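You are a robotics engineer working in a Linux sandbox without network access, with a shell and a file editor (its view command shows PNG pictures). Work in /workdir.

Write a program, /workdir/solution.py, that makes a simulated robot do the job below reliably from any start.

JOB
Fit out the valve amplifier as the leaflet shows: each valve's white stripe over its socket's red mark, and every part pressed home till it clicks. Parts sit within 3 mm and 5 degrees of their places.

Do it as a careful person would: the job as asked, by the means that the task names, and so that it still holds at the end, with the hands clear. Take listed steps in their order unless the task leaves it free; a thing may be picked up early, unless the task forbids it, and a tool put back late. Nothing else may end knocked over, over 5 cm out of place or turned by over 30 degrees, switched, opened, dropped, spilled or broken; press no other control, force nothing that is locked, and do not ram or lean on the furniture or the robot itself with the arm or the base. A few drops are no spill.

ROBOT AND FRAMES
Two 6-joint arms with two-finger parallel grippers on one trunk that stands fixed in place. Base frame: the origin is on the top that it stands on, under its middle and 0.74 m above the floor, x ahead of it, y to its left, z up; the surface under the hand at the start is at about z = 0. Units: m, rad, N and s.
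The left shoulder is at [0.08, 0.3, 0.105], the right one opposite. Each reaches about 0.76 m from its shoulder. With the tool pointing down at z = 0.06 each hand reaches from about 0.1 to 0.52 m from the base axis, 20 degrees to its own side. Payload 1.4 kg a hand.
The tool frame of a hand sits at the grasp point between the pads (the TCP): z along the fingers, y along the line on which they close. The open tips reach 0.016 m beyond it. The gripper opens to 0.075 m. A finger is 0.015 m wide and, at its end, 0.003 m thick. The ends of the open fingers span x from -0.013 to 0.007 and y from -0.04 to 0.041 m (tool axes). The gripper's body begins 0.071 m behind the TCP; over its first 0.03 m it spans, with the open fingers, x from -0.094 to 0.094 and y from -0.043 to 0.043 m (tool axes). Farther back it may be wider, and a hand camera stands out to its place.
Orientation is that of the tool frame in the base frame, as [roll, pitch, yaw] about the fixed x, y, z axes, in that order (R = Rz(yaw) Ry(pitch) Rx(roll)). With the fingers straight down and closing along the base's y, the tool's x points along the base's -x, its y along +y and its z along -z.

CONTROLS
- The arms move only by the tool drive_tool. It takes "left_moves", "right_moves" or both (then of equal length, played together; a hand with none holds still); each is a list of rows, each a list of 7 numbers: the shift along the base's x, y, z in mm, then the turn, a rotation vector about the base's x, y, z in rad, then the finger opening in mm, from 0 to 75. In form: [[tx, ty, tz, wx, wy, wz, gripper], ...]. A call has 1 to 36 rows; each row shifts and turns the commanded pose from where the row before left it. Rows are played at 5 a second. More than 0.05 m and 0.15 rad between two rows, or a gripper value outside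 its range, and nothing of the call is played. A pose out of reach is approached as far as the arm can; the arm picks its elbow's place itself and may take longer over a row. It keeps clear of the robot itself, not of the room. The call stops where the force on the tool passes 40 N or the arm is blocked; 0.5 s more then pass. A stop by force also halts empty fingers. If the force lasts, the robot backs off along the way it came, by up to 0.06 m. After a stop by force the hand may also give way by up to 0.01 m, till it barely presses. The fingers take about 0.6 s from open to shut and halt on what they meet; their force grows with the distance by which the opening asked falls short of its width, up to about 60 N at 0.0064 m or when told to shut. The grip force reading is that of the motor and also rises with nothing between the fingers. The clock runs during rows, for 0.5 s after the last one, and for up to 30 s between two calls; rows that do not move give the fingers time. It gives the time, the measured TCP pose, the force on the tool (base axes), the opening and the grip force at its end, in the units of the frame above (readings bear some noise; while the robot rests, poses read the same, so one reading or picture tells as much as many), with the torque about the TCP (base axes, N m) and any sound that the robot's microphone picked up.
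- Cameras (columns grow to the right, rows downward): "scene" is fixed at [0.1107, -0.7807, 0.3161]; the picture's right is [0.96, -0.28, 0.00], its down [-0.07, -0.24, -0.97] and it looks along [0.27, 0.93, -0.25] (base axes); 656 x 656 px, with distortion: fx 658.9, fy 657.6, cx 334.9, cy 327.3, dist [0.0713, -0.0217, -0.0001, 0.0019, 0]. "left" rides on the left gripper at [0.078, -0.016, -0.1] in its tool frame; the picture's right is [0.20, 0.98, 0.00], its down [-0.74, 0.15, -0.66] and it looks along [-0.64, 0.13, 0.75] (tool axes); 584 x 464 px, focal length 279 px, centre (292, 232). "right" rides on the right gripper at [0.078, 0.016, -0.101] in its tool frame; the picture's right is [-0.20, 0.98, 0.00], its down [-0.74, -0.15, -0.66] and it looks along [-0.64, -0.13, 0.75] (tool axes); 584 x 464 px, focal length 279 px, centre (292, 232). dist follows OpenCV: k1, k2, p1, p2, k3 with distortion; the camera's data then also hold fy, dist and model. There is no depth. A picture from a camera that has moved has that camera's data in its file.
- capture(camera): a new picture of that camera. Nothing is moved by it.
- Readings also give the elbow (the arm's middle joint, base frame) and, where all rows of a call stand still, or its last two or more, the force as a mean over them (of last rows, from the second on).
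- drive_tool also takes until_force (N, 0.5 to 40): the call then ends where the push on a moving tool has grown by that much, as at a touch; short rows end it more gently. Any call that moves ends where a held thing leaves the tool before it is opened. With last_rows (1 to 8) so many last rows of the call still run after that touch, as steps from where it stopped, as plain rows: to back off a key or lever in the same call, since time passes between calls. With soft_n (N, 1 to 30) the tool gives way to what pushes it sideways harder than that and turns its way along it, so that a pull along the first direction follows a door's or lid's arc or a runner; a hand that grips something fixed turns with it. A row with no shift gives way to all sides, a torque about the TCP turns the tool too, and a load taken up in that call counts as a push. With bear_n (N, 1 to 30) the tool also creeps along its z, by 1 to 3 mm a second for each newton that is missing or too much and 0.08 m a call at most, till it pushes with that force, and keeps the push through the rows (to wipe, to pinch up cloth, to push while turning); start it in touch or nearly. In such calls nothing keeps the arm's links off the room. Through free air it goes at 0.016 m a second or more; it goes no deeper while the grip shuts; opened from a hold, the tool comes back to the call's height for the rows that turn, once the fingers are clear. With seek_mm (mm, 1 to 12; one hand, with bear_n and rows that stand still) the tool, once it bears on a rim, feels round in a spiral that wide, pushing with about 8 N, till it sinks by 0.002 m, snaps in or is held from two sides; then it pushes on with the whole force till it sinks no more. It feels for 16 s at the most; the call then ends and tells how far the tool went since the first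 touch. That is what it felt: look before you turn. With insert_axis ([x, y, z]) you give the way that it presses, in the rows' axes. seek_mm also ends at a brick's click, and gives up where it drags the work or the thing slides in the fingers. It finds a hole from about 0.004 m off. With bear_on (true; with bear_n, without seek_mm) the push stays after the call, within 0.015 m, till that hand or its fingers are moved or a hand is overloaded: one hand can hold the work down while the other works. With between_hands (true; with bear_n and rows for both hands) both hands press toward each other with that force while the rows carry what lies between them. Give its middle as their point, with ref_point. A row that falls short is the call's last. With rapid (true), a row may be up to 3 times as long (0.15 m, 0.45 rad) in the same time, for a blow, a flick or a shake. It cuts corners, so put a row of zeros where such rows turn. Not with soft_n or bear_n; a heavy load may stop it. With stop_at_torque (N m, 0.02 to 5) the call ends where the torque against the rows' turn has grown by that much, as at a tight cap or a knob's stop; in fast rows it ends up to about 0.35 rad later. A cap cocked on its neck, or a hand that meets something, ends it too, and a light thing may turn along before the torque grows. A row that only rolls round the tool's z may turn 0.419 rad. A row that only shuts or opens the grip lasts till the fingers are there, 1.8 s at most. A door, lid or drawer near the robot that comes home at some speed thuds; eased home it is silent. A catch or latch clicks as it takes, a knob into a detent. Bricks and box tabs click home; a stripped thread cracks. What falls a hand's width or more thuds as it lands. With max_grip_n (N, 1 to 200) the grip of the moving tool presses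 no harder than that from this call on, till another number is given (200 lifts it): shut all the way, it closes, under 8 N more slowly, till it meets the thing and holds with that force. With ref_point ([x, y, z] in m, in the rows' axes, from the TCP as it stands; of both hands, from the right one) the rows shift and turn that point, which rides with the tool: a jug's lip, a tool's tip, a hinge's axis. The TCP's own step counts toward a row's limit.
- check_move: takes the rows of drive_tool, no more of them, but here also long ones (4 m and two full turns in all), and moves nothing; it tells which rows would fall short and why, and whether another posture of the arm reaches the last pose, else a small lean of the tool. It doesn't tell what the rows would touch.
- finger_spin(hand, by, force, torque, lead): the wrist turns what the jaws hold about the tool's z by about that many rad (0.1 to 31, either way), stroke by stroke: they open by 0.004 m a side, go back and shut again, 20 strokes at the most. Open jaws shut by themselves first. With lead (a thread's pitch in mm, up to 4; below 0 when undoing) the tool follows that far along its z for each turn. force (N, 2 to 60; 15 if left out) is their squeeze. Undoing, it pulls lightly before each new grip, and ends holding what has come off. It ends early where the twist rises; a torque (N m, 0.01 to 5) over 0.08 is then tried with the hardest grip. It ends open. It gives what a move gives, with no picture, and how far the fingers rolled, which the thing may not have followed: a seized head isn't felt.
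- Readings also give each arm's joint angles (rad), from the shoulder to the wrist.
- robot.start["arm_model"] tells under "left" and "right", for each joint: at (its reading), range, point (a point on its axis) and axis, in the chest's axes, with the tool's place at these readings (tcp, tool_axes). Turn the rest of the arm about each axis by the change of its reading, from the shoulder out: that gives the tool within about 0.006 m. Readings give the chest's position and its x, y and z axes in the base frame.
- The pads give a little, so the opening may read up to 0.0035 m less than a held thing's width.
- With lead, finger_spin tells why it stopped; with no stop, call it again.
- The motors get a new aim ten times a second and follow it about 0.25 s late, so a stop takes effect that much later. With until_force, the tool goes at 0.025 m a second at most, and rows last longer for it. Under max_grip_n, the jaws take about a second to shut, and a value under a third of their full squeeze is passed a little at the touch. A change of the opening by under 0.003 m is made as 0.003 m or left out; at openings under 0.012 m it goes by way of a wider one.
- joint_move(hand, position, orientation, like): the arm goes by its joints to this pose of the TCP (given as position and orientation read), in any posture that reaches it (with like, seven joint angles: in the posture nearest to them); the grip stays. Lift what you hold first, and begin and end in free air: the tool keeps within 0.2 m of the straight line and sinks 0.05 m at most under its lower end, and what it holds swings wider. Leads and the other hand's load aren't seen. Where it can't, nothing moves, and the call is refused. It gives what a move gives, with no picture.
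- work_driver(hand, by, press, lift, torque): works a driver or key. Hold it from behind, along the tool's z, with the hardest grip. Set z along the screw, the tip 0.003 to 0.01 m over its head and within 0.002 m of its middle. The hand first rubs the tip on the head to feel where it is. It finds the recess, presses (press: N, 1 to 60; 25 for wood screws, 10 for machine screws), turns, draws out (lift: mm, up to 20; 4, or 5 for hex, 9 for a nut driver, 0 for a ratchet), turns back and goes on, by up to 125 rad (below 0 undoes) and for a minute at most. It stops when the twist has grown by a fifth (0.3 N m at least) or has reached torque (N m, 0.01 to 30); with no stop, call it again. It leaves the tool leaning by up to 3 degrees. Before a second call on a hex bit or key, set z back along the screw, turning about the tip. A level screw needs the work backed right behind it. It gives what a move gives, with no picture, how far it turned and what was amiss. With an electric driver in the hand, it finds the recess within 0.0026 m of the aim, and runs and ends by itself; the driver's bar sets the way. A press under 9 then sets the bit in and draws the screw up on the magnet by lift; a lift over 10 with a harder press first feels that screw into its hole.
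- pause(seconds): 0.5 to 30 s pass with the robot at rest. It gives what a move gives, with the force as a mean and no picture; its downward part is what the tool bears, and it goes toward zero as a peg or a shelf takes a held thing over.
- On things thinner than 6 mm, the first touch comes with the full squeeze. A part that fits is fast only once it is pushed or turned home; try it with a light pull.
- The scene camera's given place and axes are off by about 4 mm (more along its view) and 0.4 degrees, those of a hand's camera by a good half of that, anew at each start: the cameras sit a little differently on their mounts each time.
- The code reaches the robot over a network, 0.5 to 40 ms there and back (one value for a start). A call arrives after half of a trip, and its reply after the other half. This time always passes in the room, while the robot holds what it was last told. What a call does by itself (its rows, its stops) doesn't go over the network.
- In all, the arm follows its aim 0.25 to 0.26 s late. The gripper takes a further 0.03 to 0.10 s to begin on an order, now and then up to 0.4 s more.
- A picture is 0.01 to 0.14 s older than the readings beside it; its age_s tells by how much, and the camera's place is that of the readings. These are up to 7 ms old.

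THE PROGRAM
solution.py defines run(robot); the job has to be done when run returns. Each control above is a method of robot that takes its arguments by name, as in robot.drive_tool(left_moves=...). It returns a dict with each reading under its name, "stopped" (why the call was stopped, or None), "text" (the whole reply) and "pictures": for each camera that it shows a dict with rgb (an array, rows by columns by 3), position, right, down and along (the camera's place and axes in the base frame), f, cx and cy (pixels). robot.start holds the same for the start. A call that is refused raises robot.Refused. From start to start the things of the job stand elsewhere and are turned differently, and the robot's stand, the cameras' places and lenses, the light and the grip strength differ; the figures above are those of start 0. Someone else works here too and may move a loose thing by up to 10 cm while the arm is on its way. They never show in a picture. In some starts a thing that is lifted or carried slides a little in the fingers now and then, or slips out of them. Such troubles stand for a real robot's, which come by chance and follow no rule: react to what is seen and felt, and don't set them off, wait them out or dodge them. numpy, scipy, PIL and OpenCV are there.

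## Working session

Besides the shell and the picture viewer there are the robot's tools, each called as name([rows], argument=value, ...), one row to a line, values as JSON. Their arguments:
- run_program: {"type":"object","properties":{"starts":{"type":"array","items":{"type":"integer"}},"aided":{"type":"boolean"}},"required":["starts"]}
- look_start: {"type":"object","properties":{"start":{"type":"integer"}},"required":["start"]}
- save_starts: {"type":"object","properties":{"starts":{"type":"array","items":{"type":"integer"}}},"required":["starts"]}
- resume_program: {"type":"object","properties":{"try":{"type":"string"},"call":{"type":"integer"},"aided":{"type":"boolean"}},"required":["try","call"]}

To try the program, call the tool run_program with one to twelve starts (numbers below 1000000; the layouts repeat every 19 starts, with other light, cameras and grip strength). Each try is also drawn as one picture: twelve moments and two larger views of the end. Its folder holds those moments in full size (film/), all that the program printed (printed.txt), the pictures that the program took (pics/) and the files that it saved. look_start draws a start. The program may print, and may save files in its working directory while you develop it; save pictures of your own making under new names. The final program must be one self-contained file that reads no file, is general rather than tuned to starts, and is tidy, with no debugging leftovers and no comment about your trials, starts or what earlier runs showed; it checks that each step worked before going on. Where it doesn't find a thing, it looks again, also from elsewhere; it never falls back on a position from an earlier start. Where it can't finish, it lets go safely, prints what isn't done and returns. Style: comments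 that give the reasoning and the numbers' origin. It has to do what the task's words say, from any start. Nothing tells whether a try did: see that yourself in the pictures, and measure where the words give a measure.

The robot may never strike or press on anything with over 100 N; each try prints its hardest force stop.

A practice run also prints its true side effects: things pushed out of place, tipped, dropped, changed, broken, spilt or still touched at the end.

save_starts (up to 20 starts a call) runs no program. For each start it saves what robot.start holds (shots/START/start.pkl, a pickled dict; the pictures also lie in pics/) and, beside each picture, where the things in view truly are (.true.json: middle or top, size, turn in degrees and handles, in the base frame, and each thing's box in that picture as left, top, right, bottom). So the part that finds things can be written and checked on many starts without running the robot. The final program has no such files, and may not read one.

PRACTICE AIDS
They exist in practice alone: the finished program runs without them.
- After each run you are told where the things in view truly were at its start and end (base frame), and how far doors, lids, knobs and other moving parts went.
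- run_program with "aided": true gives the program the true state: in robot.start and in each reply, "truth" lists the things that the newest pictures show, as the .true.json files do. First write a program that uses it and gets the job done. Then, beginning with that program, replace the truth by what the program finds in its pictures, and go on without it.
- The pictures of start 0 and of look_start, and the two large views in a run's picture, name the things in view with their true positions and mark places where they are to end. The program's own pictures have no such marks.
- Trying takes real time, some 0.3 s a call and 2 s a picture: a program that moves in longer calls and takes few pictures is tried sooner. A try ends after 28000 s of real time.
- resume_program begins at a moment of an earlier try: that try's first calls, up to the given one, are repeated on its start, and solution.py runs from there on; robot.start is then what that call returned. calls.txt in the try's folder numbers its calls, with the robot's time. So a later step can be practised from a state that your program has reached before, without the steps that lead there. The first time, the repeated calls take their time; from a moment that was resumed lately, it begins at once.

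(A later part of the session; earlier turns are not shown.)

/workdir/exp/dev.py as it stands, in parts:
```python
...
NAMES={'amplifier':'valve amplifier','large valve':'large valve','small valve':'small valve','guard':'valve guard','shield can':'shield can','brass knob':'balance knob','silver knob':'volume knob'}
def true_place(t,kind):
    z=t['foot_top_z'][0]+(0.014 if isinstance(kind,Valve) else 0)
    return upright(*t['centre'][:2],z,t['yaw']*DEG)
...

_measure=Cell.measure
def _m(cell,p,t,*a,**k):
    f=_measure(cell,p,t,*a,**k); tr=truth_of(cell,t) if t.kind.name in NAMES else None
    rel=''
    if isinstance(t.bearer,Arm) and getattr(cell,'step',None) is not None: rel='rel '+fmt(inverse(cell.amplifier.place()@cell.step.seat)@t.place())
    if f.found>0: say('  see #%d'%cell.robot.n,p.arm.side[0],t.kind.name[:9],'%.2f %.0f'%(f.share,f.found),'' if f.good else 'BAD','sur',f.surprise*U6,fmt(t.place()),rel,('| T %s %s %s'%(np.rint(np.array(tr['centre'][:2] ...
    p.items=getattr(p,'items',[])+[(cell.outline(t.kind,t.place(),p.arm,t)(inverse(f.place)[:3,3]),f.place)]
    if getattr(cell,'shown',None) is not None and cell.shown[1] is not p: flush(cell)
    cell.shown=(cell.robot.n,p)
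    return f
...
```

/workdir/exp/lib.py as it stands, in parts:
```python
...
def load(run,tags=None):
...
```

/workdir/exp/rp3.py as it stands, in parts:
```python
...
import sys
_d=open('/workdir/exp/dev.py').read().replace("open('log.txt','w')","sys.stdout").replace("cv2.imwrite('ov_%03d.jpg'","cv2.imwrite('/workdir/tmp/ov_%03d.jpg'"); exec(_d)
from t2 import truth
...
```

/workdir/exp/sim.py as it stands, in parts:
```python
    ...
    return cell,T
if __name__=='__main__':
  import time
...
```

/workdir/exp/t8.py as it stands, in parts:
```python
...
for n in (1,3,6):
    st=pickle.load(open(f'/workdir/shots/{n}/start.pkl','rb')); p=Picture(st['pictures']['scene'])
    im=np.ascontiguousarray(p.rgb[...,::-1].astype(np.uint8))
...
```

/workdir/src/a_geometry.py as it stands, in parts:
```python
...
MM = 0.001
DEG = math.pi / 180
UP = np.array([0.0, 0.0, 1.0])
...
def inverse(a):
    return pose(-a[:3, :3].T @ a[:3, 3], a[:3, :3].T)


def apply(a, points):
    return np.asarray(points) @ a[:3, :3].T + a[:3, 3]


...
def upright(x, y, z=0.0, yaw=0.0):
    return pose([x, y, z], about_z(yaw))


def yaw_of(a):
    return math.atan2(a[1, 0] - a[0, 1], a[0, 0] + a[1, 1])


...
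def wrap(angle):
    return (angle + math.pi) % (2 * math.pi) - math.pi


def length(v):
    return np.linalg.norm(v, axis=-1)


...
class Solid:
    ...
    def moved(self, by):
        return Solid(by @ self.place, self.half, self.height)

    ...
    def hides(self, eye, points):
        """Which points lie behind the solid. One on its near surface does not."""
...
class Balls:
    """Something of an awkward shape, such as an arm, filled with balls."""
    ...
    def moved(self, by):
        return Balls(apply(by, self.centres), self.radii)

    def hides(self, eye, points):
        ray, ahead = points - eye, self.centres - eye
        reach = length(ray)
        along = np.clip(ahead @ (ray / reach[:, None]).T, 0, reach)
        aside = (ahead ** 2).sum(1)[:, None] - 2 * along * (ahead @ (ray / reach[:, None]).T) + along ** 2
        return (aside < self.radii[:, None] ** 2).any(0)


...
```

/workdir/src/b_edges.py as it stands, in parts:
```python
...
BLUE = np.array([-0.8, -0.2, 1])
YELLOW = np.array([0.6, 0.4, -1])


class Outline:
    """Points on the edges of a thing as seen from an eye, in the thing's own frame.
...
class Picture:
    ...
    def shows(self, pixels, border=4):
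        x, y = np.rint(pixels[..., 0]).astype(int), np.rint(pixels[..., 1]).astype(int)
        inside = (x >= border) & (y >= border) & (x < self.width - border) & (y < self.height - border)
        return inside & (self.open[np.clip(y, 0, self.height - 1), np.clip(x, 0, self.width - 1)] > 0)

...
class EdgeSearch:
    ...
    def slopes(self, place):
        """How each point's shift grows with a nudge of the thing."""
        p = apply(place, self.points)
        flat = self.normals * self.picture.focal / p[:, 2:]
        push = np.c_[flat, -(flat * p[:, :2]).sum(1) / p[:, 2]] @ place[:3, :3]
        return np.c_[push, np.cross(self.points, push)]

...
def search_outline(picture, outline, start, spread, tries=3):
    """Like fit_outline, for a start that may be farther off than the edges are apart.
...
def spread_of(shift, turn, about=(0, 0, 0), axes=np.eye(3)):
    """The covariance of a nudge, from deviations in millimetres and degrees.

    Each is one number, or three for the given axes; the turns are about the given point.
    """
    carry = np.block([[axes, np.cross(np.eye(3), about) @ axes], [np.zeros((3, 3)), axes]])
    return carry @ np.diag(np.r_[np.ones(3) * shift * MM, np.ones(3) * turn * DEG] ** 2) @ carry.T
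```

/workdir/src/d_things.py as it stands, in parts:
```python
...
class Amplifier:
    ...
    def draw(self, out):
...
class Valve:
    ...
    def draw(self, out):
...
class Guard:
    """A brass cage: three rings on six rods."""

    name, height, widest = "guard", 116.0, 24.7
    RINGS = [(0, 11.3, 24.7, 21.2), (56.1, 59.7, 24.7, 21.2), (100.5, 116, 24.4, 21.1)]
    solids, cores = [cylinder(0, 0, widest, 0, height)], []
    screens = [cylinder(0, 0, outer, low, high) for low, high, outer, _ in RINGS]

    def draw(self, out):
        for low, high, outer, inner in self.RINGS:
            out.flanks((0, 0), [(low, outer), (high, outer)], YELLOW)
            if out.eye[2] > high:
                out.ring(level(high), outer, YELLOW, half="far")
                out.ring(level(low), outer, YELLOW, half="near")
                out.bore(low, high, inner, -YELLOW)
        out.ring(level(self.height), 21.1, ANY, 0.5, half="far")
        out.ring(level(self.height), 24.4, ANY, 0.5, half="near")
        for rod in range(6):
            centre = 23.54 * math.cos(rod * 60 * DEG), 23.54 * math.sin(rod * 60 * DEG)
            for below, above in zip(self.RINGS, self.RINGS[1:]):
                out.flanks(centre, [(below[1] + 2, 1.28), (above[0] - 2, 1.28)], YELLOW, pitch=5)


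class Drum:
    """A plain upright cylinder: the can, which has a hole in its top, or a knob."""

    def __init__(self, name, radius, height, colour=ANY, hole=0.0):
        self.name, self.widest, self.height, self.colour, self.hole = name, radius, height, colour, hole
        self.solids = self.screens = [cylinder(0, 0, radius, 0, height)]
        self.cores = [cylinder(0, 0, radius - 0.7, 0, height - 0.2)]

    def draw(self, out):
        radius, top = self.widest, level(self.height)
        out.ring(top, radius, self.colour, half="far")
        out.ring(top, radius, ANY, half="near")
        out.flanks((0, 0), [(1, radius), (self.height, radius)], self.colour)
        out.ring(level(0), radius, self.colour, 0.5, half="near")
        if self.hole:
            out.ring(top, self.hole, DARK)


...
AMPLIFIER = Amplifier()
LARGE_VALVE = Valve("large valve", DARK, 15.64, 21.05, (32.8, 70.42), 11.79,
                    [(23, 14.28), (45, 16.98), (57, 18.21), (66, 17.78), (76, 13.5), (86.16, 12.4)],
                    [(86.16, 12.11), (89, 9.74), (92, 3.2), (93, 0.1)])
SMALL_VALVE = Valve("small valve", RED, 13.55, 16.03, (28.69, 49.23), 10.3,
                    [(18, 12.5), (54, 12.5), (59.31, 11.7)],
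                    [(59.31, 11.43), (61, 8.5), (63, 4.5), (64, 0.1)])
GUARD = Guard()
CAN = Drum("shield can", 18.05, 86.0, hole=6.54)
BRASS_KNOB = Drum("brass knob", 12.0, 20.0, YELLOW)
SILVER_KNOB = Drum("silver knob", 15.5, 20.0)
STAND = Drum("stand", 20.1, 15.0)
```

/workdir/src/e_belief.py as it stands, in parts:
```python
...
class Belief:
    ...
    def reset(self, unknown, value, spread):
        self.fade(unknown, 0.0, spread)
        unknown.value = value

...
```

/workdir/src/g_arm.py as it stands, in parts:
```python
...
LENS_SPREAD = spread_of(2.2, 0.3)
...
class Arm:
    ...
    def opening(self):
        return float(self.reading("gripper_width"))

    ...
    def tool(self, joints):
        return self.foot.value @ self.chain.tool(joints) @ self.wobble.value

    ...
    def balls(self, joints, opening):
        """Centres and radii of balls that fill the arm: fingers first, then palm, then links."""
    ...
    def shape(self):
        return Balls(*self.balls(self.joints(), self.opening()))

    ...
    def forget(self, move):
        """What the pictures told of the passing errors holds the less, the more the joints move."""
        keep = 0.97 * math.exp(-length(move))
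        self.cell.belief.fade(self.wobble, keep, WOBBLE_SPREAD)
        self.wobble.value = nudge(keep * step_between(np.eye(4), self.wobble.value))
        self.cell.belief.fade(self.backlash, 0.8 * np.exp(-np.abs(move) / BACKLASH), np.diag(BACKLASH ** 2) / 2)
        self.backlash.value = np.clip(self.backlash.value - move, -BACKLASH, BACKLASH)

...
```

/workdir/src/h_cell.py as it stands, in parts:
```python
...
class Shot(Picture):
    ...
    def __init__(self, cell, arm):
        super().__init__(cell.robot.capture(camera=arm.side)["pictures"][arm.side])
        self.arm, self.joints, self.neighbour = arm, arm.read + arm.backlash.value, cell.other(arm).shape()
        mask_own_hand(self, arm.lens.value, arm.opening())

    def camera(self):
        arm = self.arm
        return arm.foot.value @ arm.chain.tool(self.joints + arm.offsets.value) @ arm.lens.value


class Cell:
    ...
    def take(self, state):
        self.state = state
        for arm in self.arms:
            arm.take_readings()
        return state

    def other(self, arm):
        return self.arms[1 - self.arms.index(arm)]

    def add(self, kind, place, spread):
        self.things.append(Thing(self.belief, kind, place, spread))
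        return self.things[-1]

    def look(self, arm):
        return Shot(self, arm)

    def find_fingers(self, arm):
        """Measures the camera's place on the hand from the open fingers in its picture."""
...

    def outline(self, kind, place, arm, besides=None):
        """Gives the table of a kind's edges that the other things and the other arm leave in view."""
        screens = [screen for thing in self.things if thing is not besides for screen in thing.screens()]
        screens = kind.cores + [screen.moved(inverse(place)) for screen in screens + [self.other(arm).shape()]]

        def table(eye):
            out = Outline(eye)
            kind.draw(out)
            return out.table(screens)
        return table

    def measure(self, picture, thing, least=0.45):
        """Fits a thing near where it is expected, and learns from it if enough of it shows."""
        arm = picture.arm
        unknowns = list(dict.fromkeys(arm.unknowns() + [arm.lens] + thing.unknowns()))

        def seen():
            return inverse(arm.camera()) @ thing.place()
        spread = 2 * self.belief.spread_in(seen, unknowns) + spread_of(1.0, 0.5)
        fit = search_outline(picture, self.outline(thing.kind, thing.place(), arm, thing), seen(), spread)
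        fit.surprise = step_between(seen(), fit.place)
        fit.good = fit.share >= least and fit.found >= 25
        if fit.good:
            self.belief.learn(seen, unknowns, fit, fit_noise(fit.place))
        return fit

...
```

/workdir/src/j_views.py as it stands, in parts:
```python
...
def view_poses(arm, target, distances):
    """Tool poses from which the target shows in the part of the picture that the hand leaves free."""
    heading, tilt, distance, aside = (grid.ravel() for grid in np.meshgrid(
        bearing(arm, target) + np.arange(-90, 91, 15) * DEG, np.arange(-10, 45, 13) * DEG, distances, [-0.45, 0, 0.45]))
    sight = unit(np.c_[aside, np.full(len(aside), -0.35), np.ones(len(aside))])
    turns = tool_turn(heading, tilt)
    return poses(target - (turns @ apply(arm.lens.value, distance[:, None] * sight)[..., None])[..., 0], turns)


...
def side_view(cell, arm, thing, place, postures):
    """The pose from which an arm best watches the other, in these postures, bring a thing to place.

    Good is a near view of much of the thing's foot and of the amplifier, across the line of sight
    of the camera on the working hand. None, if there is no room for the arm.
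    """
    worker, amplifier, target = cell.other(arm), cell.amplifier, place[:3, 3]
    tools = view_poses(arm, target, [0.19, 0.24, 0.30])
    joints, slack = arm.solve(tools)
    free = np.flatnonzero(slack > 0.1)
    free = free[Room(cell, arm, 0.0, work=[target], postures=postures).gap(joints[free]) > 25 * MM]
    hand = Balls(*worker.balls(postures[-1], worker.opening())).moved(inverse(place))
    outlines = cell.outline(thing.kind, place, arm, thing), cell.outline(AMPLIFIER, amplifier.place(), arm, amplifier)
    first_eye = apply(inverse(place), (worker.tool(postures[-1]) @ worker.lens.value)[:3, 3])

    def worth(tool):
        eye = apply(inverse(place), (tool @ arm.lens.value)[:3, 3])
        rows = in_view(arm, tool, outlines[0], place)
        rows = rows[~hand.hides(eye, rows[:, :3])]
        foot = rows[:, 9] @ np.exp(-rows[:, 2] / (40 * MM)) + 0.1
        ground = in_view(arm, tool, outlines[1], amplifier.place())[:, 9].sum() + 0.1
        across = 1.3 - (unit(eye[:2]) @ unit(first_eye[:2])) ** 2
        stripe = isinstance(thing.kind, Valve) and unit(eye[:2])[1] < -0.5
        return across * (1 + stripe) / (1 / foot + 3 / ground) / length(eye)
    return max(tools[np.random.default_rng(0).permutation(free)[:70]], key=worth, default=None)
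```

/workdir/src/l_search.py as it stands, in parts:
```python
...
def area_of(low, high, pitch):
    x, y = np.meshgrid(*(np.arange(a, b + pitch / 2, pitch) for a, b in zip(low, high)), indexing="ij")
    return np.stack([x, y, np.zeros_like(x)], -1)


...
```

run_program(starts=[20,22,24,27,31,33,36], aided=true)

```text
start 20: the program ran to its end; ended at 100 s after 44 calls; force stops 0; side effects: none; picture: runs/019_start20/film.png
truly, at the start (base frame, m): valve amplifier middle [0.246, 0.15, 0.048], turned -90.0 degrees; large valve middle [0.371, 0.4, 0.059], turned -89.0 degrees; large valve middle [0.301, 0.399, 0.059], turned -89.0 degrees; small valve middle [0.231, 0.398, 0.044], turned -89.0 degrees; shield can middle [0.245, -0.171, 0.047], turned -88.0 degrees; valve guard middle [0.4, -0.167, 0.062], turned -88.0 degrees; valve guard middle [0.32, -0.169, 0.062], turned -88.0 degrees; volume knob middle [-0.036, -0.147, 0.01], turned 61.0 degrees; balance knob middle [0.156, 0.397, 0.014], turned -89.0 degrees; teal t-shirt middle [0.269, -0.432, 0.05], its own corners (two of the hem, then the upper outer ends) [[0.226, -0.53, 0.006], [0.245, -0.498, 0.005], [0.309, -0.528, 0.035], [0.294, -0.528, 0.008]], the middle of its top edge [0.291, -0.373, 0.083], 12% lying open; guard tray middle [0.29, -0.17, 0.007], turned -88.0 degrees; washing basket middle [0.275, -0.428, 0.035], turned 180.0 degrees; valve tray middle [0.266, 0.399, 0.01], turned -89.0 degrees; yellow drive middle [0.445, 0.575, -0.182], turned -90.0 degrees; amplifier leaflet middle [0.529, 0.132, 0.133], turned -91.0 degrees
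truly, at the end (base frame, m): valve amplifier middle [0.246, 0.15, 0.048], turned -90.0 degrees; large valve middle [0.371, 0.4, 0.059], turned -89.0 degrees; large valve middle [0.301, 0.399, 0.059], turned -89.0 degrees; small valve middle [0.231, 0.398, 0.044], turned -89.0 degrees; shield can middle [0.245, -0.171, 0.047], turned -88.0 degrees; valve guard middle [0.4, -0.167, 0.062], turned -88.0 degrees; valve guard middle [0.32, -0.169, 0.062], turned -88.0 degrees; volume knob middle [-0.036, -0.147, 0.01], turned 61.0 degrees; balance knob middle [0.156, 0.397, 0.014], turned -89.0 degrees; teal t-shirt middle [0.269, -0.432, 0.05], its own corners (two of the hem, then the upper outer ends) [[0.226, -0.53, 0.006], [0.245, -0.498, 0.005], [0.309, -0.528, 0.035], [0.294, -0.528, 0.008]], the middle of its top edge [0.291, -0.373, 0.083], 12% lying open; washing basket middle [0.275, -0.428, 0.035], turned 180.0 degrees; guard tray middle [0.29, -0.17, 0.007], turned -88.0 degrees; valve tray middle [0.266, 0.399, 0.01], turned -89.0 degrees; amplifier leaflet middle [0.529, 0.132, 0.133], turned -91.0 degrees

start 22: the program ran to its end; ended at 97 s after 43 calls; force stops 0; side effects: none; picture: runs/019_start22/film.png
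truly, at the start (base frame, m): valve amplifier middle [0.391, 0.152, 0.048], turned 80.0 degrees; large valve middle [0.454, 0.404, 0.059], turned -89.0 degrees; large valve middle [0.384, 0.403, 0.059], turned -89.0 degrees; small valve middle [0.314, 0.401, 0.044], turned -89.0 degrees; shield can middle [0.308, -0.174, 0.047], turned -92.0 degrees; valve guard middle [0.463, -0.179, 0.062], turned -92.0 degrees; valve guard middle [0.383, -0.176, 0.062], turned -92.0 degrees; volume knob middle [0.237, -0.204, 0.014], turned -82.0 degrees; balance knob middle [0.239, 0.399, 0.014], turned -89.0 degrees; teal t-shirt middle [0.369, -0.432, 0.05], its own corners (two of the hem, then the upper outer ends) [[0.326, -0.53, 0.006], [0.345, -0.498, 0.005], [0.409, -0.528, 0.035], [0.394, -0.528, 0.008]], the middle of its top edge [0.391, -0.373, 0.083], 12% lying open; washing basket middle [0.375, -0.428, 0.035], turned 180.0 degrees; guard tray middle [0.353, -0.175, 0.007], turned -92.0 degrees; valve tray middle [0.349, 0.402, 0.01], turned -89.0 degrees; drive tray middle [0.445, 0.48, -0.228], turned -90.0 degrees
truly, at the end (base frame, m): valve amplifier middle [0.391, 0.152, 0.048], turned 80.0 degrees; large valve middle [0.454, 0.404, 0.059], turned -89.0 degrees; large valve middle [0.384, 0.403, 0.059], turned -89.0 degrees; small valve middle [0.314, 0.401, 0.044], turned -89.0 degrees; shield can middle [0.308, -0.174, 0.047], turned -92.0 degrees; valve guard middle [0.463, -0.179, 0.062], turned -92.0 degrees; volume knob middle [0.237, -0.204, 0.014], turned -82.0 degrees; balance knob middle [0.239, 0.399, 0.014], turned -89.0 degrees; valve tray middle [0.349, 0.402, 0.01], turned -89.0 degrees; teal t-shirt middle [0.369, -0.432, 0.05],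 its own corners (two of the hem, then the upper outer ends) [[0.326, -0.53, 0.006], [0.345, -0.498, 0.005], [0.409, -0.528, 0.035], [0.394, -0.528, 0.008]], the middle of its top edge [0.391, -0.373, 0.083], 12% lying open; washing basket middle [0.375, -0.428, 0.035], turned 180.0 degrees; amplifier leaflet middle [0.628, 0.146, 0.133], turned -89.0 degrees; guard tray middle [0.353, -0.175, 0.007], turned -92.0 degrees

start 24: the program ran to its end; ended at 99 s after 44 calls; force stops 0; side effects: none; picture: runs/019_start24/film.png
truly, at the start (base frame, m): valve amplifier middle [0.328, 0.073, 0.048], turned -179.0 degrees; large valve middle [0.463, 0.275, 0.059], turned -84.0 degrees; large valve middle [0.393, 0.268, 0.059], turned -84.0 degrees; small valve middle [0.324, 0.26, 0.044], turned -84.0 degrees; shield can middle [0.329, -0.287, 0.047], turned -90.0 degrees; valve guard middle [0.484, -0.287, 0.062], turned -90.0 degrees; valve guard middle [0.404, -0.287, 0.062], turned -90.0 degrees; volume knob middle [0.161, -0.301, 0.01], turned 9.0 degrees; balance knob middle [0.249, 0.252, 0.014], turned -84.0 degrees; valve tray middle [0.358, 0.264, 0.01], turned -84.0 degrees; guard tray middle [0.374, -0.287, 0.007], turned -90.0 degrees; teal t-shirt middle [0.369, -0.532, 0.05], its own corners (two of the hem, then the upper outer ends) [[0.326, -0.63, 0.006], [0.345, -0.598, 0.005], [0.409, -0.628, 0.035], [0.394, -0.628, 0.008]], the middle of its top edge [0.391, -0.473, 0.083], 12% lying open; washing basket middle [0.375, -0.528, 0.035], turned 180.0 degrees; amplifier leaflet middle [0.631, 0.014, 0.133], turned -90.0 degrees
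truly, at the end (base frame, m): valve amplifier middle [0.328, 0.073, 0.048], turned -179.0 degrees; large valve middle [0.463, 0.275, 0.059], turned -84.0 degrees; large valve middle [0.393, 0.268, 0.059], turned -84.0 degrees; small valve middle [0.324, 0.26, 0.044], turned -84.0 degrees; shield can middle [0.329, -0.287, 0.047], turned -90.0 degrees; valve guard middle [0.484, -0.287, 0.062], turned -90.0 degrees; valve guard middle [0.404, -0.287, 0.062], turned -90.0 degrees; balance knob middle [0.249, 0.252, 0.014], turned -84.0 degrees; valve tray middle [0.358, 0.264, 0.01], turned -84.0 degrees; guard tray middle [0.374, -0.287, 0.007], turned -90.0 degrees

start 27: the program ran to its end; ended at 102 s after 45 calls; force stops 0; side effects: none; picture: runs/019_start27/film.png
truly, at the start (base frame, m): valve amplifier middle [0.317, 0.012, 0.048], turned -164.0 degrees; large valve middle [0.461, 0.268, 0.059], turned -83.0 degrees; large valve middle [0.391, 0.259, 0.059], turned -83.0 degrees; small valve middle [0.322, 0.251, 0.044], turned -83.0 degrees; shield can middle [0.31, -0.261, 0.047], turned -83.0 degrees; valve guard middle [0.464, -0.243, 0.062], turned -83.0 degrees; valve guard middle [0.385, -0.25, 0.062], turned -83.0 degrees; volume knob middle [0.226, -0.357, 0.01], turned 5.0 degrees; balance knob middle [0.247, 0.242, 0.014], turned -83.0 degrees; guard tray middle [0.355, -0.256, 0.007], turned -83.0 degrees; valve tray middle [0.356, 0.255, 0.01], turned -83.0 degrees; teal t-shirt middle [0.369, -0.532, 0.05], its own corners (two of the hem, then the upper outer ends) [[0.326, -0.63, 0.006], [0.345, -0.598, 0.005], [0.409, -0.628, 0.035], [0.394, -0.628, 0.008]], the middle of its top edge [0.391, -0.473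, 0.083], 12% lying open; washing basket middle [0.375, -0.528, 0.035], turned 180.0 degrees; amplifier leaflet middle [0.629, 0.035, 0.133], turned -90.0 degrees
truly, at the end (base frame, m): valve amplifier middle [0.317, 0.012, 0.048], turned -164.0 degrees; large valve middle [0.461, 0.268, 0.059], turned -83.0 degrees; large valve middle [0.391, 0.259, 0.059], turned -83.0 degrees; small valve middle [0.322, 0.251, 0.044], turned -83.0 degrees; shield can middle [0.31, -0.261, 0.047], turned -83.0 degrees; valve guard middle [0.464, -0.243, 0.062], turned -83.0 degrees; valve guard middle [0.385, -0.25, 0.062], turned -83.0 degrees; volume knob middle [0.226, -0.357, 0.01], turned 5.0 degrees; balance knob middle [0.247, 0.242, 0.014], turned -83.0 degrees; teal t-shirt middle [0.369, -0.532, 0.05], its own corners (two of the hem, then the upper outer ends) [[0.326, -0.63, 0.006], [0.345, -0.598, 0.005], [0.409, -0.628, 0.035], [0.394, -0.628, 0.008]], the middle of its top edge [0.391, -0.473, 0.083], 12% lying open; washing basket middle [0.375, -0.528, 0.035], turned 180.0 degrees; guard tray middle [0.355, -0.256, 0.007], turned -83.0 degrees; valve tray middle [0.356, 0.255, 0.01], turned -83.0 degrees

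start 31: the program ran to its end; ended at 96 s after 43 calls; force stops 0; side effects: none; picture: runs/019_start31/film.png
truly, at the start (base frame, m): valve amplifier middle [0.281, 0.202, 0.048], turned 178.0 degrees; large valve middle [0.457, 0.385, 0.059], turned -92.0 degrees; large valve middle [0.387, 0.387, 0.059], turned -92.0 degrees; small valve middle [0.317, 0.389, 0.044], turned -92.0 degrees; shield can middle [0.371, -0.181, 0.047], turned -90.0 degrees; valve guard middle [0.526, -0.181, 0.062], turned -90.0 degrees; valve guard middle [0.446, -0.181, 0.062], turned -90.0 degrees; volume knob middle [0.117, -0.145, 0.01], turned -79.0 degrees; balance knob middle [0.242, 0.392, 0.014], turned -92.0 degrees; teal t-shirt middle [0.369, -0.432, 0.05], its own corners (two of the hem, then the upper outer ends) [[0.326, -0.53, 0.006], [0.345, -0.498, 0.005], [0.409, -0.528, 0.035], [0.394, -0.528, 0.008]], the middle of its top edge [0.391, -0.373, 0.083], 12% lying open; guard tray middle [0.416, -0.181, 0.007], turned -90.0 degrees; washing basket middle [0.375, -0.428, 0.035], turned 180.0 degrees; valve tray middle [0.352, 0.388, 0.01], turned -92.0 degrees
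truly, at the end (base frame, m): valve amplifier middle [0.281, 0.202, 0.048], turned 178.0 degrees; large valve middle [0.457, 0.385, 0.059], turned -92.0 degrees; large valve middle [0.387, 0.387, 0.059], turned -92.0 degrees; shield can middle [0.371, -0.181, 0.047], turned -90.0 degrees; valve guard middle [0.526, -0.181, 0.062], turned -90.0 degrees; valve guard middle [0.446, -0.181, 0.062], turned -90.0 degrees; volume knob middle [0.117, -0.145, 0.01], turned -79.0 degrees; valve tray middle [0.352, 0.388, 0.01], turned -92.0 degrees; teal t-shirt middle [0.369, -0.432, 0.05], its own corners (two of the hem, then the upper outer ends) [[0.326, -0.53, 0.006], [0.345, -0.498, 0.005], [0.409, -0.528, 0.035], [0.394, -0.528, 0.008]], the middle of its top edge [0.391, -0.373, 0.083], 12% lying open; washing basket middle [0.375, -0.428, 0.035], turned 180.0 degrees; amplifier leaflet middle [0.629, 0.206, 0.133], turned -91.0 degrees; guard tray middle [0.416, -0.181, 0.007], turned -90.0 degrees

start 33: the program ran to its end; ended at 97 s after 45 calls; force stops 0; side effects: none; picture: runs/019_start33/film.png
truly, at the start (base frame, m): valve amplifier middle [0.31, 0.006, 0.048], turned 71.0 degrees; large valve middle [0.459, 0.29, 0.059], turned -95.0 degrees; large valve middle [0.39, 0.296, 0.059], turned -95.0 degrees; small valve middle [0.32, 0.302, 0.044], turned -95.0 degrees; shield can middle [0.353, -0.275, 0.047], turned -91.0 degrees; valve guard middle [0.508, -0.279, 0.062], turned -91.0 degrees; valve guard middle [0.428, -0.277, 0.062], turned -91.0 degrees; volume knob middle [0.196, -0.292, 0.01], turned 128.0 degrees; valve tray middle [0.355, 0.299, 0.01], turned -95.0 degrees; guard tray middle [0.398, -0.276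, 0.007], turned -91.0 degrees; teal t-shirt middle [0.369, -0.532, 0.05], its own corners (two of the hem, then the upper outer ends) [[0.326, -0.63, 0.006], [0.345, -0.598, 0.005], [0.409, -0.628, 0.035], [0.394, -0.628, 0.008]], the middle of its top edge [0.391, -0.473, 0.083], 12% lying open; washing basket middle [0.375, -0.528, 0.035], turned 180.0 degrees; amplifier leaflet middle [0.627, 0.05, 0.133], turned -89.0 degrees
truly, at the end (base frame, m): valve amplifier middle [0.31, 0.006, 0.048], turned 71.0 degrees; large valve middle [0.459, 0.29, 0.059], turned -95.0 degrees; large valve middle [0.39, 0.296, 0.059], turned -95.0 degrees; small valve middle [0.32, 0.302, 0.044], turned -95.0 degrees; shield can middle [0.353, -0.275, 0.047], turned -91.0 degrees; valve guard middle [0.508, -0.279, 0.062], turned -91.0 degrees; valve guard middle [0.428, -0.277, 0.062], turned -91.0 degrees; volume knob middle [0.196, -0.292, 0.01], turned 128.0 degrees; balance knob middle [0.245, 0.308, 0.014], turned -95.0 degrees; teal t-shirt middle [0.369, -0.532, 0.05], its own corners (two of the hem, then the upper outer ends) [[0.326, -0.63, 0.006], [0.345, -0.598, 0.005], [0.409, -0.628, 0.035], [0.394, -0.628, 0.008]], the middle of its top edge [0.391, -0.473, 0.083], 12% lying open; washing basket middle [0.375, -0.528, 0.035], turned 180.0 degrees; guard tray middle [0.398, -0.276, 0.007], turned -91.0 degrees; valve tray middle [0.355, 0.299, 0.01], turned -95.0 degrees

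start 36: the program ran to its end; ended at 98 s after 43 calls; force stops 0; side effects: none; picture: runs/019_start36/film.png
truly, at the start (base frame, m): valve amplifier middle [0.351, -0.015, 0.048], turned -2.0 degrees; large valve middle [0.464, 0.259, 0.059], turned -90.0 degrees; large valve middle [0.394, 0.259, 0.059], turned -90.0 degrees; small valve middle [0.324, 0.259, 0.044], turned -90.0 degrees; shield can middle [0.323, -0.246, 0.047], turned -79.0 degrees; valve guard middle [0.476, -0.217, 0.062], turned -79.0 degrees; valve guard middle [0.397, -0.232, 0.062], turned -79.0 degrees; volume knob middle [0.217, -0.364, 0.01], turned -126.0 degrees; balance knob middle [0.249, 0.259, 0.014], turned -90.0 degrees; valve tray middle [0.359, 0.259, 0.01], turned -90.0 degrees; guard tray middle [0.368, -0.237, 0.007], turned -79.0 degrees; teal t-shirt middle [0.369, -0.532, 0.05], its own corners (two of the hem, then the upper outer ends) [[0.326, -0.63, 0.006], [0.345, -0.598, 0.005], [0.409, -0.628, 0.035], [0.394, -0.628, 0.008]], the middle of its top edge [0.391, -0.473, 0.083], 12% lying open; washing basket middle [0.375, -0.528, 0.035], turned 180.0 degrees; amplifier leaflet middle [0.625, 0.03, 0.133], turned -90.0 degrees
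truly, at the end (base frame, m): valve amplifier middle [0.351, -0.015, 0.048], turned -2.0 degrees; large valve middle [0.464, 0.259, 0.059], turned -90.0 degrees; large valve middle [0.394, 0.259, 0.059], turned -90.0 degrees; small valve middle [0.324, 0.259, 0.044], turned -90.0 degrees; shield can middle [0.323, -0.246, 0.047], turned -79.0 degrees; valve guard middle [0.476, -0.217, 0.062], turned -79.0 degrees; valve guard middle [0.397, -0.232, 0.062], turned -79.0 degrees; volume knob middle [0.217, -0.364, 0.01], turned -126.0 degrees; balance knob middle [0.249, 0.259, 0.014], turned -90.0 degrees; teal t-shirt middle [0.369, -0.532, 0.05], its own corners (two of the hem, then the upper outer ends) [[0.326, -0.63, 0.006], [0.345, -0.598, 0.005], [0.409, -0.628, 0.035], [0.394, -0.628, 0.008]], the middle of its top edge [0.391, -0.473, 0.083], 12% lying open; washing basket middle [0.375, -0.528, 0.035], turned 180.0 degrees; guard tray middle [0.368, -0.237, 0.007], turned -79.0 degrees; valve tray middle [0.359, 0.259, 0.01], turned -90.0 degrees
```

```bash
cd /workdir && python3 - <<'EOF'
p='src/d_things.py'; s=open(p).read()
a=s.index("        for rod in range(6):"); b=s.index("class Drum:")
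s=s[:a]+"\n\n"+s[b:]
s=s.replace('"""A brass cage: three rings on six rods."""','"""A brass cage. Its three rings are drawn; the thin rods between them are not."""')
s=s.replace('BRASS_KNOB = Drum("brass knob", 12.0, 20.0, YELLOW)','BRASS_KNOB = Drum("brass knob", 11.7, 20.0, BRASS)')
open(p,'w').write(s)
p='src/b_edges.py'; s=open(p).read()
s=s.replace("YELLOW = np.array([0.6, 0.4, -1])\n","YELLOW = np.array([0.6, 0.4, -1])\nBRASS = np.array([0.6, 0.1, -1.2])\n")
open(p,'w').write(s)
p='src/h_cell.py'; s=open(p).read()
s=s.replace('''    def outline(self, kind, place, arm, besides=None):
        """Gives the table of a kind's edges that the other things and the other arm leave in view."""
        screens = [screen for thing in self.things if thing is not besides for screen in thing.screens()]
        screens = kind.cores + [screen.moved(inverse(place)) for screen in screens + [self.other(arm).shape()]]
''','''    def outline(self, kind, place, neighbour, besides=None):
        """Gives the table of a kind's edges that the other things and the other arm leave in view."""
        screens = [screen for thing in self.things if thing is not besides for screen in thing.screens()]
        screens = kind.cores + [screen.moved(inverse(place)) for screen in screens + [neighbour]]
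''')
s=s.replace("self.outline(thing.kind, thing.place(), arm, thing)","self.outline(thing.kind, thing.place(), picture.neighbour, thing)")
open(p,'w').write(s)
p='src/j_views.py'; s=open(p).read()
s=s.replace('''    hand = Balls(*worker.balls(postures[-1], worker.opening())).moved(inverse(place))
    outlines = cell.outline(thing.kind, place, arm, thing), cell.outline(AMPLIFIER, amplifier.place(), arm, amplifier)
''','''    hand = Balls(*worker.balls(postures[-1], worker.opening()))
    outlines = cell.outline(thing.kind, place, hand, thing), cell.outline(AMPLIFIER, amplifier.place(), hand, amplifier)
''').replace("        rows = rows[~hand.hides(eye, rows[:, :3])]\n","")
s=s.replace("[0.19, 0.24, 0.30]","[0.27, 0.32, 0.38]").replace("> 25 * MM]","> 16 * MM]").replace("[-0.45, 0, 0.45]","[-0.55, 0, 0.55]")
open(p,'w').write(s)
p='exp/dev.py'; s=open(p).read()
s=s.replace("cell.outline(t.kind,t.place(),p.arm,t)","cell.outline(t.kind,t.place(),p.neighbour,t)")
open(p,'w').write(s)
EOF
cat > src/b_maps.py <<'EOF'


class EdgeMaps:
    """How much more than by chance a picture has, within slack pixels, an edge of a given colour
    and direction. It scores an outline at many places at once."""

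    WAYS = 16

    def __init__(self, picture, slack):
        self.picture, self.slack, self.maps = picture, slack, {}
        bright = picture.smooth.mean(-1, keepdims=True) + 40
        self.slopes = [cv2.Sobel(picture.smooth, cv2.CV_32F, i, 1 - i) / (8 * bright) for i in (1, 0)]

    def of(self, colour):
        if colour not in self.maps:
            if any(colour):
                x, y = (slope @ np.float32(colour) for slope in self.slopes)
                contrast, angle, period = np.hypot(x, y), np.arctan2(-y, -x), 2 * math.pi
            else:
                xx, xy, yy = ((self.slopes[i] * self.slopes[k]).mean(-1) for i, k in ((0, 0), (0, 1), (1, 1)))
                contrast, angle, period = np.sqrt(xx + yy), np.arctan2(2 * xy, xx - yy) / 2, math.pi
            contrast = np.maximum(contrast - 0.012, 0)
            strength = self.picture.open * contrast ** 2 / (contrast ** 2 + 0.04 ** 2)
            disc = cv2.getStructuringElement(cv2.MORPH_ELLIPSE, (2 * self.slack + 1,) * 2)
            layers = []
            for way in np.arange(self.WAYS) * 2 * math.pi / self.WAYS:
                aligned = np.abs((angle - way + period / 2) % period - period / 2) < 20 * DEG
                near = cv2.dilate(np.float32(strength * aligned), disc)
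                layers.append(np.int8(100 * (near - 0.7 * cv2.blur(near, (10 * self.slack + 1,) * 2))))
            self.maps[colour] = np.array(layers)
        return self.maps[colour]

    def score(self, table, place, shifts):
        """For each shift of the thing, in the camera's axes: the weight on edges, and that in view."""
        pixels = self.picture.pixels(np.float32(apply(place, table[:, :3])) + np.float32(shifts)[:, None])
        weight = self.picture.shows(pixels) * table[:, 9]
        x, y = (np.clip(np.rint(pixels[..., i]).astype(int), 0, size - 1)
                for i, size in enumerate((self.picture.width, self.picture.height)))
        normals = table[:, 3:6] @ place[:3, :3].T
        ways = np.rint(np.arctan2(normals[:, 1], normals[:, 0]) * self.WAYS / (2 * math.pi)).astype(int) % self.WAYS
        found = np.zeros(len(shifts))
        for colour in set(map(tuple, table[:, 6:9])):
            some = (table[:, 6:9] == colour).all(1)
            found += (self.of(colour)[ways[some], y[:, some], x[:, some]] * weight[:, some]).sum(1) / 100
        return found, weight.sum(1)
EOF
cat > src/m_find.py <<'EOF'


def scan(cell, picture, maps, kind, grid, yaw=0.0, block=16):
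    """Scores a kind's outline at each point of a grid: the share on edges, and the share in view."""
    out = np.zeros((2, *grid.shape[:2]))
    back = inverse(picture.camera())
    for i in range(0, grid.shape[0], block):
        for k in range(0, grid.shape[1], block):
            points = grid[i:i + block, k:k + block]
            middle = points.mean((0, 1))
            place = upright(*middle, yaw)
            corners = apply(back, points[::5, ::5] + 0.02 * UP)
            if not (picture.shows(picture.pixels(corners)) & (length(corners) < 0.6)).any():
                continue
            eye = inverse(back @ place)[:3, 3]
            whole = Outline(eye)
            kind.draw(whole)
            table = cell.outline(kind, place, picture.neighbour)(eye)
            thin = 1 + len(table) // 130
            if len(table):
                scores = maps.score(table[::thin], back @ place, (points - middle).reshape(-1, 3) @ back[:3, :3].T)
                out[:, i:i + block, k:k + block] = np.reshape(scores, (2, *points.shape[:2])) * thin / whole.table()[:, 9].sum()
    return out
EOF
cat > exp/rp5.py <<'EOF'
from lib import *
import time
_d=open('/workdir/exp/dev.py').read()
def say(*a): print(*a)
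exec(_d[_d.index('U6='):_d.index('_measure=')])
class Rep:
    def __init__(s,run):
        s.pics=pickle.load(open(glob.glob(f'/workdir/runs/{run}/log.pkl')[0],'rb')); n=int(run.split('start')[1])%19
        s.start=dict(pickle.load(open(f'/workdir/shots/{n}/start.pkl','rb')))
        import json
        for side in ('left','right'):
            j=json.load(open(f'/workdir/runs/{run}/pics/000_{side}.json')); s.start['pictures'][side]={**s.start['pictures'][side],**{k:v for k,v in j.items() if k in s.start['pictures'][side] and k!='rgb'}}
        T={}
        for _,_,r,_ in s.pics:
            for t in r.get('truth') or []: T[t['name'],tuple(np.round(t['centre'],2))]=t
        s.truth=list(T.values())
    def capture(s,camera): return s.cur
def replay(run):
    r=Rep(run); cell=Cell(r)
    def shots():
        for i,(n,cam,reply,last) in enumerate(r.pics):
            arm=cell.arms[cam=='right']; before=[a.read for a in cell.arms]
            cell.take(last); r.cur=reply
            for a,b in zip(cell.arms,before): a.forget(a.read-b)
            if i<2:
                p=Picture(reply['pictures'][cam]); cell.belief.reset(arm.lens,inverse(arm.chain.tool(arm.read))@p.read,LENS_SPREAD)
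                cell.find_fingers(arm)
            else: yield cell.look(arm)
    return r,cell,shots()
RUNS=sorted(x.split('/')[-1] for x in glob.glob('/workdir/runs/019*'))
if __name__=='__main__':
  for run in RUNS:
    r,cell,shots=replay(run); tr=true_place([t for t in r.truth if t['name']=='valve amplifier'][0],AMPLIFIER)
    for _ in range(2):
        p=next(shots); t0=time.time(); maps=EdgeMaps(p,4); grid=area_of((0.12,-0.2),(0.5,0.31),0.008); yaws=np.arange(0,360,6)*DEG
        S=np.array([scan(cell,p,maps,AMPLIFIER,grid,y) for y in yaws]); sc=S[:,0]/(S[:,1]+0.3); out=[]
        for k in range(3):
            i=np.unravel_index(np.argmax(sc),sc.shape); place=upright(*grid[i[1:]],yaws[i[0]])
            seen=inverse(p.camera())@place
            f=search_outline(p,cell.outline(AMPLIFIER,place,p.neighbour),seen,spread_of(10,3))
            out.append('%.2f d%.0f y%.0f fit %.2f %.0f'%(sc[i],length(place[:2,3]-tr[:2,3])*1e3,wrap(yaws[i[0]]-yaw_of(tr))/DEG,f.share,f.found))
            sc[(np.abs(wrap(yaws-yaws[i[0]]))<0.4)[:,None,None]&(length(grid-grid[i[1:]])<0.04)]=0
        print(run,p.arm.side,' | '.join(out),'%.1fs'%(time.time()-t0),flush=True)
EOF
cd exp && timeout 550 python3 rp5.py
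```

```text
019_start20 right 0.34 d18 y0 fit 0.85 430 | 0.21 d19 y-180 fit 0.56 294 | 0.19 d237 y96 fit 0.25 99 9.3s
019_start20 left 0.27 d27 y0 fit 0.86 616 | 0.20 d19 y-180 fit 0.51 357 | 0.19 d360 y-174 fit 0.19 106 9.6s
019_start22 right 0.41 d15 y4 fit 0.79 425 | 0.24 d1 y-176 fit 0.33 206 | 0.19 d64 y-2 fit 0.23 133 9.5s
019_start22 left 0.37 d7 y4 fit 0.84 407 | 0.24 d1 y-170 fit 0.33 218 | 0.21 d327 y-116 fit 0.33 161 9.6s
019_start24 right 0.40 d11 y5 fit 0.77 457 | 0.29 d11 y-175 fit 0.54 319 | 0.26 d81 y11 fit 0.29 152 9.8s
019_start24 left 0.30 d34 y5 fit 0.68 330 | 0.23 d26 y179 fit 0.37 202 | 0.18 d84 y179 fit 0.27 63 10.3s
019_start27 right 0.33 d20 y-4 fit 0.80 470 | 0.22 d140 y-4 fit 0.50 152 | 0.21 d13 y176 fit 0.43 256 10.2s
019_start27 left 0.33 d14 y8 fit 0.77 440 | 0.21 d14 y-178 fit 0.45 227 | 0.18 d55 y170 fit 0.17 59 9.7s
019_start31 right 0.33 d23 y2 fit 0.76 299 | 0.17 d145 y-100 fit 0.26 136 | 0.16 d39 y176 fit 0.26 157 10.2s
019_start31 left 0.28 d20 y8 fit 0.72 417 | 0.22 d13 y-178 fit 0.40 225 | 0.20 d445 y-82 fit 0.29 134 9.8s
019_start33 right 0.41 d6 y1 fit 0.84 508 | 0.28 d17 y175 fit 0.47 302 | 0.22 d121 y1 fit 0.31 192 9.9s
019_start33 left 0.34 d27 y1 fit 0.74 453 | 0.19 d26 y-179 fit 0.29 209 | 0.18 d207 y109 fit 0.22 145 9.6s
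019_start36 right 0.45 d10 y-4 fit 0.84 491 | 0.31 d7 y176 fit 0.47 285 | 0.24 d129 y-4 fit 0.37 147 9.6s
019_start36 left 0.30 d17 y-4 fit 0.77 375 | 0.26 d17 y176 fit 0.51 269 | 0.21 d98 y140 fit 0.29 94 9.4s
```

```bash
cd /workdir/exp && cat > rp6.py <<'EOF'
from rp5 import *
def prep(run,count):
    r,cell,shots=replay(run); tr=true_place([t for t in r.truth if t['name']=='valve amplifier'][0],AMPLIFIER)
    amp=cell.amplifier=cell.add(AMPLIFIER,tr,spread_of(np.array([10,10,0.3]),np.array([0.1,0.1,3]))); P=[]
    for p,_ in zip(shots,range(count)): cell.measure(p,amp); P.append(p)
    return r,cell,P,amp.place()@inverse(tr)
if __name__=='__main__':
  for run in RUNS[int(sys.argv[1])::2]:
    r,cell,P,D=prep(run,11); P=P[3:]; t0=time.time()
    maps=[EdgeMaps(p,2) for p in P]
    for kind,z in ((GUARD,4),(LARGE_VALVE,19),(SMALL_VALVE,19),(CAN,4),(BRASS_KNOB,2),(SILVER_KNOB,2)):
        grid=area_of((-0.1,-0.46),(0.6,0.5),0.003)+z*MM*UP
        S=np.array([scan(cell,p,m,kind,grid) for p,m in zip(P,maps)])
        W=np.array([np.minimum(0.35/length(grid-p.camera()[:3,3]),1)**2 for p in P])
        F=np.array([cv2.dilate(s,np.ones((5,5))) for s in S[:,0]])
        sc=(F*W).sum(0)/((S[:,1]*W).sum(0)+0.5)
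        trs=[(D@true_place(t,kind))[:2,3] for t in r.truth if t['name']==NAMES[kind.name]]; out=[]
        for k in range(len(trs)+2):
            i=np.unravel_index(np.argmax(cv2.blur(sc,(3,3))),sc.shape); d=min(length(grid[i][:2]-t) for t in trs)
            out.append('%.2f(%.1f)%s'%(sc[i],(S[:,1]*W).sum(0)[i],'*%.0f'%(d*1e3) if d<0.012 else '@%d,%d'%tuple(grid[i][:2]*1e3)))
            if d<0.012:
                cell.add(kind,upright(*grid[i]),spread_of(3,1))
                if isinstance(kind,Valve): cell.add(STAND,upright(*grid[i][:2],0.004),spread_of(3,1))
            sc[length(grid-grid[i])<0.03]=0
        print(run[9:],kind.name[:11].ljust(11),' '.join(out),'%.0fs'%(time.time()-t0),flush=True)
EOF
export OMP_NUM_THREADS=1; (python3 rp6.py 0 > ../tmp/o0.txt 2>&1 &  python3 rp6.py 1 > ../tmp/o1.txt 2>&1; wait); cat ../tmp/o0.txt ../tmp/o1.txt
```

```text
20 guard       0.45(2.8)*4 0.47(2.3)*5 0.15(2.6)@353,-183 0.13(3.5)@356,-150 9s
20 large valve 0.38(1.7)*6 0.54(0.6)@329,89 0.38(1.8)*2 0.37(1.2)@368,-174 17s
20 small valve 0.65(0.0)@305,68 0.52(0.0)@329,95 0.52(0.0)@329,209 23s
20 shield can  1.16(0.1)@299,68 0.57(0.2)@287,167 0.51(1.8)*6 28s
20 brass knob  1.09(0.0)@329,71 0.60(0.8)*10 0.83(0.0)@188,98 32s
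20 silver knob 1.13(0.0)@326,71 0.97(0.0)@188,104 0.75(0.0)@191,71 36s
24 guard       0.37(1.7)*5 0.35(1.7)*6 0.13(2.0)@440,-267 0.09(1.7)@440,-300 8s
24 large valve 0.43(1.4)*6 0.41(1.5)*8 0.22(1.5)@455,-258 0.23(2.2)@422,5 15s
24 small valve 0.36(1.9)*3 0.36(0.5)@383,65 0.36(1.1)@317,65 21s
24 shield can  0.37(1.5)*3 0.30(1.0)@380,266 0.31(0.8)@497,-291 26s
24 brass knob  0.80(0.1)@470,302 0.62(2.8)*8 0.86(0.1)@443,20 30s
24 silver knob 0.93(0.0)@239,158 0.92(0.1)@473,77 0.91(0.0)@410,161 34s
31 guard       0.48(1.0)*5 0.32(2.1)*3 0.12(1.8)@479,-171 0.12(0.8)@191,200 9s
31 large valve 0.66(0.0)@383,404 0.38(0.6)@527,-177 0.40(0.7)@374,119 0.34(0.7)@380,371 16s
31 small valve 0.75(0.0)@365,116 0.39(0.0)@191,119 0.35(0.6)@314,404 21s
31 shield can  0.59(0.0)@380,404 0.44(2.8)*7 0.45(0.4)@191,158 26s
31 brass knob  0.93(0.0)@374,119 0.93(0.0)@248,116 0.77(0.0)@293,116 29s
31 silver knob 1.15(0.0)@191,119 1.07(0.0)@359,116 0.98(0.0)@248,116 33s
36 guard       0.40(2.5)*3 0.39(2.8)*2 0.15(2.8)@437,-222 0.14(1.6)@527,-222 9s
36 large valve 0.43(1.8)*3 0.39(1.1)*5 0.29(1.0)@518,-222 0.28(1.6)@383,-225 16s
36 small valve 0.68(0.0)@287,62 0.40(2.2)*8 0.37(0.2)@368,65 23s
36 shield can  1.10(0.1)@284,44 0.78(0.1)@425,35 0.77(0.1)@326,62 28s
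36 brass knob  0.96(0.0)@239,-72 0.95(0.0)@254,65 0.97(0.0)@272,-75 32s
36 silver knob 1.31(0.0)@239,-72 1.23(0.0)@272,-75 0.96(0.0)@260,65 37s
22 guard       0.43(4.3)*1 0.41(3.0)*2 0.16(3.8)@425,-168 0.12(2.4)@509,-174 9s
22 large valve 0.47(0.8)*5 0.45(1.2)*3 0.39(1.0)@479,-177 0.36(0.6)@335,245 16s
22 small valve 0.45(1.3)*3 0.56(0.0)@332,251 0.34(1.3)@479,-177 23s
22 shield can  0.48(4.5)*6 0.44(2.2)@383,-177 0.39(0.9)@479,-177 28s
22 brass knob  0.95(0.5)@302,68 0.67(1.0)*5 0.72(0.6)@311,404 32s
22 silver knob 0.75(0.5)@383,407 0.75(0.6)@311,404 0.52(1.7)*4 36s
27 guard       0.36(2.7)*4 0.35(2.5)*2 0.13(2.7)@431,-252 0.10(2.9)@428,-219 8s
27 large valve 0.39(2.4)*1 0.43(0.9)@329,-42 0.31(2.0)*4 0.37(0.9)@380,-237 15s
27 small valve 0.42(0.0)@326,-33 0.35(1.3)*5 0.36(0.0)@326,-72 21s
27 shield can  0.57(1.0)@326,-39 0.38(1.7)*2 0.47(0.7)@383,-246 26s
27 brass knob  1.07(0.0)@209,20 1.07(0.0)@203,65 0.60(0.0)@239,-72 30s
27 silver knob 1.00(0.0)@239,-72 1.04(0.0)@431,-27 0.83(0.0)@236,20 34s
33 guard       0.40(2.7)*3 0.40(2.1)*6 0.17(2.2)@479,-276 0.12(2.9)@389,-264 8s
33 large valve 0.40(2.4)*3 0.37(1.6)*4 0.45(0.9)@491,-270 0.33(1.2)@443,-270 15s
33 small valve 0.37(2.5)*1 0.36(0.8)@500,-270 0.28(0.5)@326,68 21s
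33 shield can  0.43(2.4)*1 0.44(1.0)@260,14 0.45(0.9)@503,-273 26s
33 brass knob  1.16(0.0)@284,122 0.83(0.0)@287,158 0.86(0.0)@425,50 30s
33 silver knob 1.04(0.0)@374,-120 1.18(0.0)@284,119 0.93(0.0)@236,-9 34s
```

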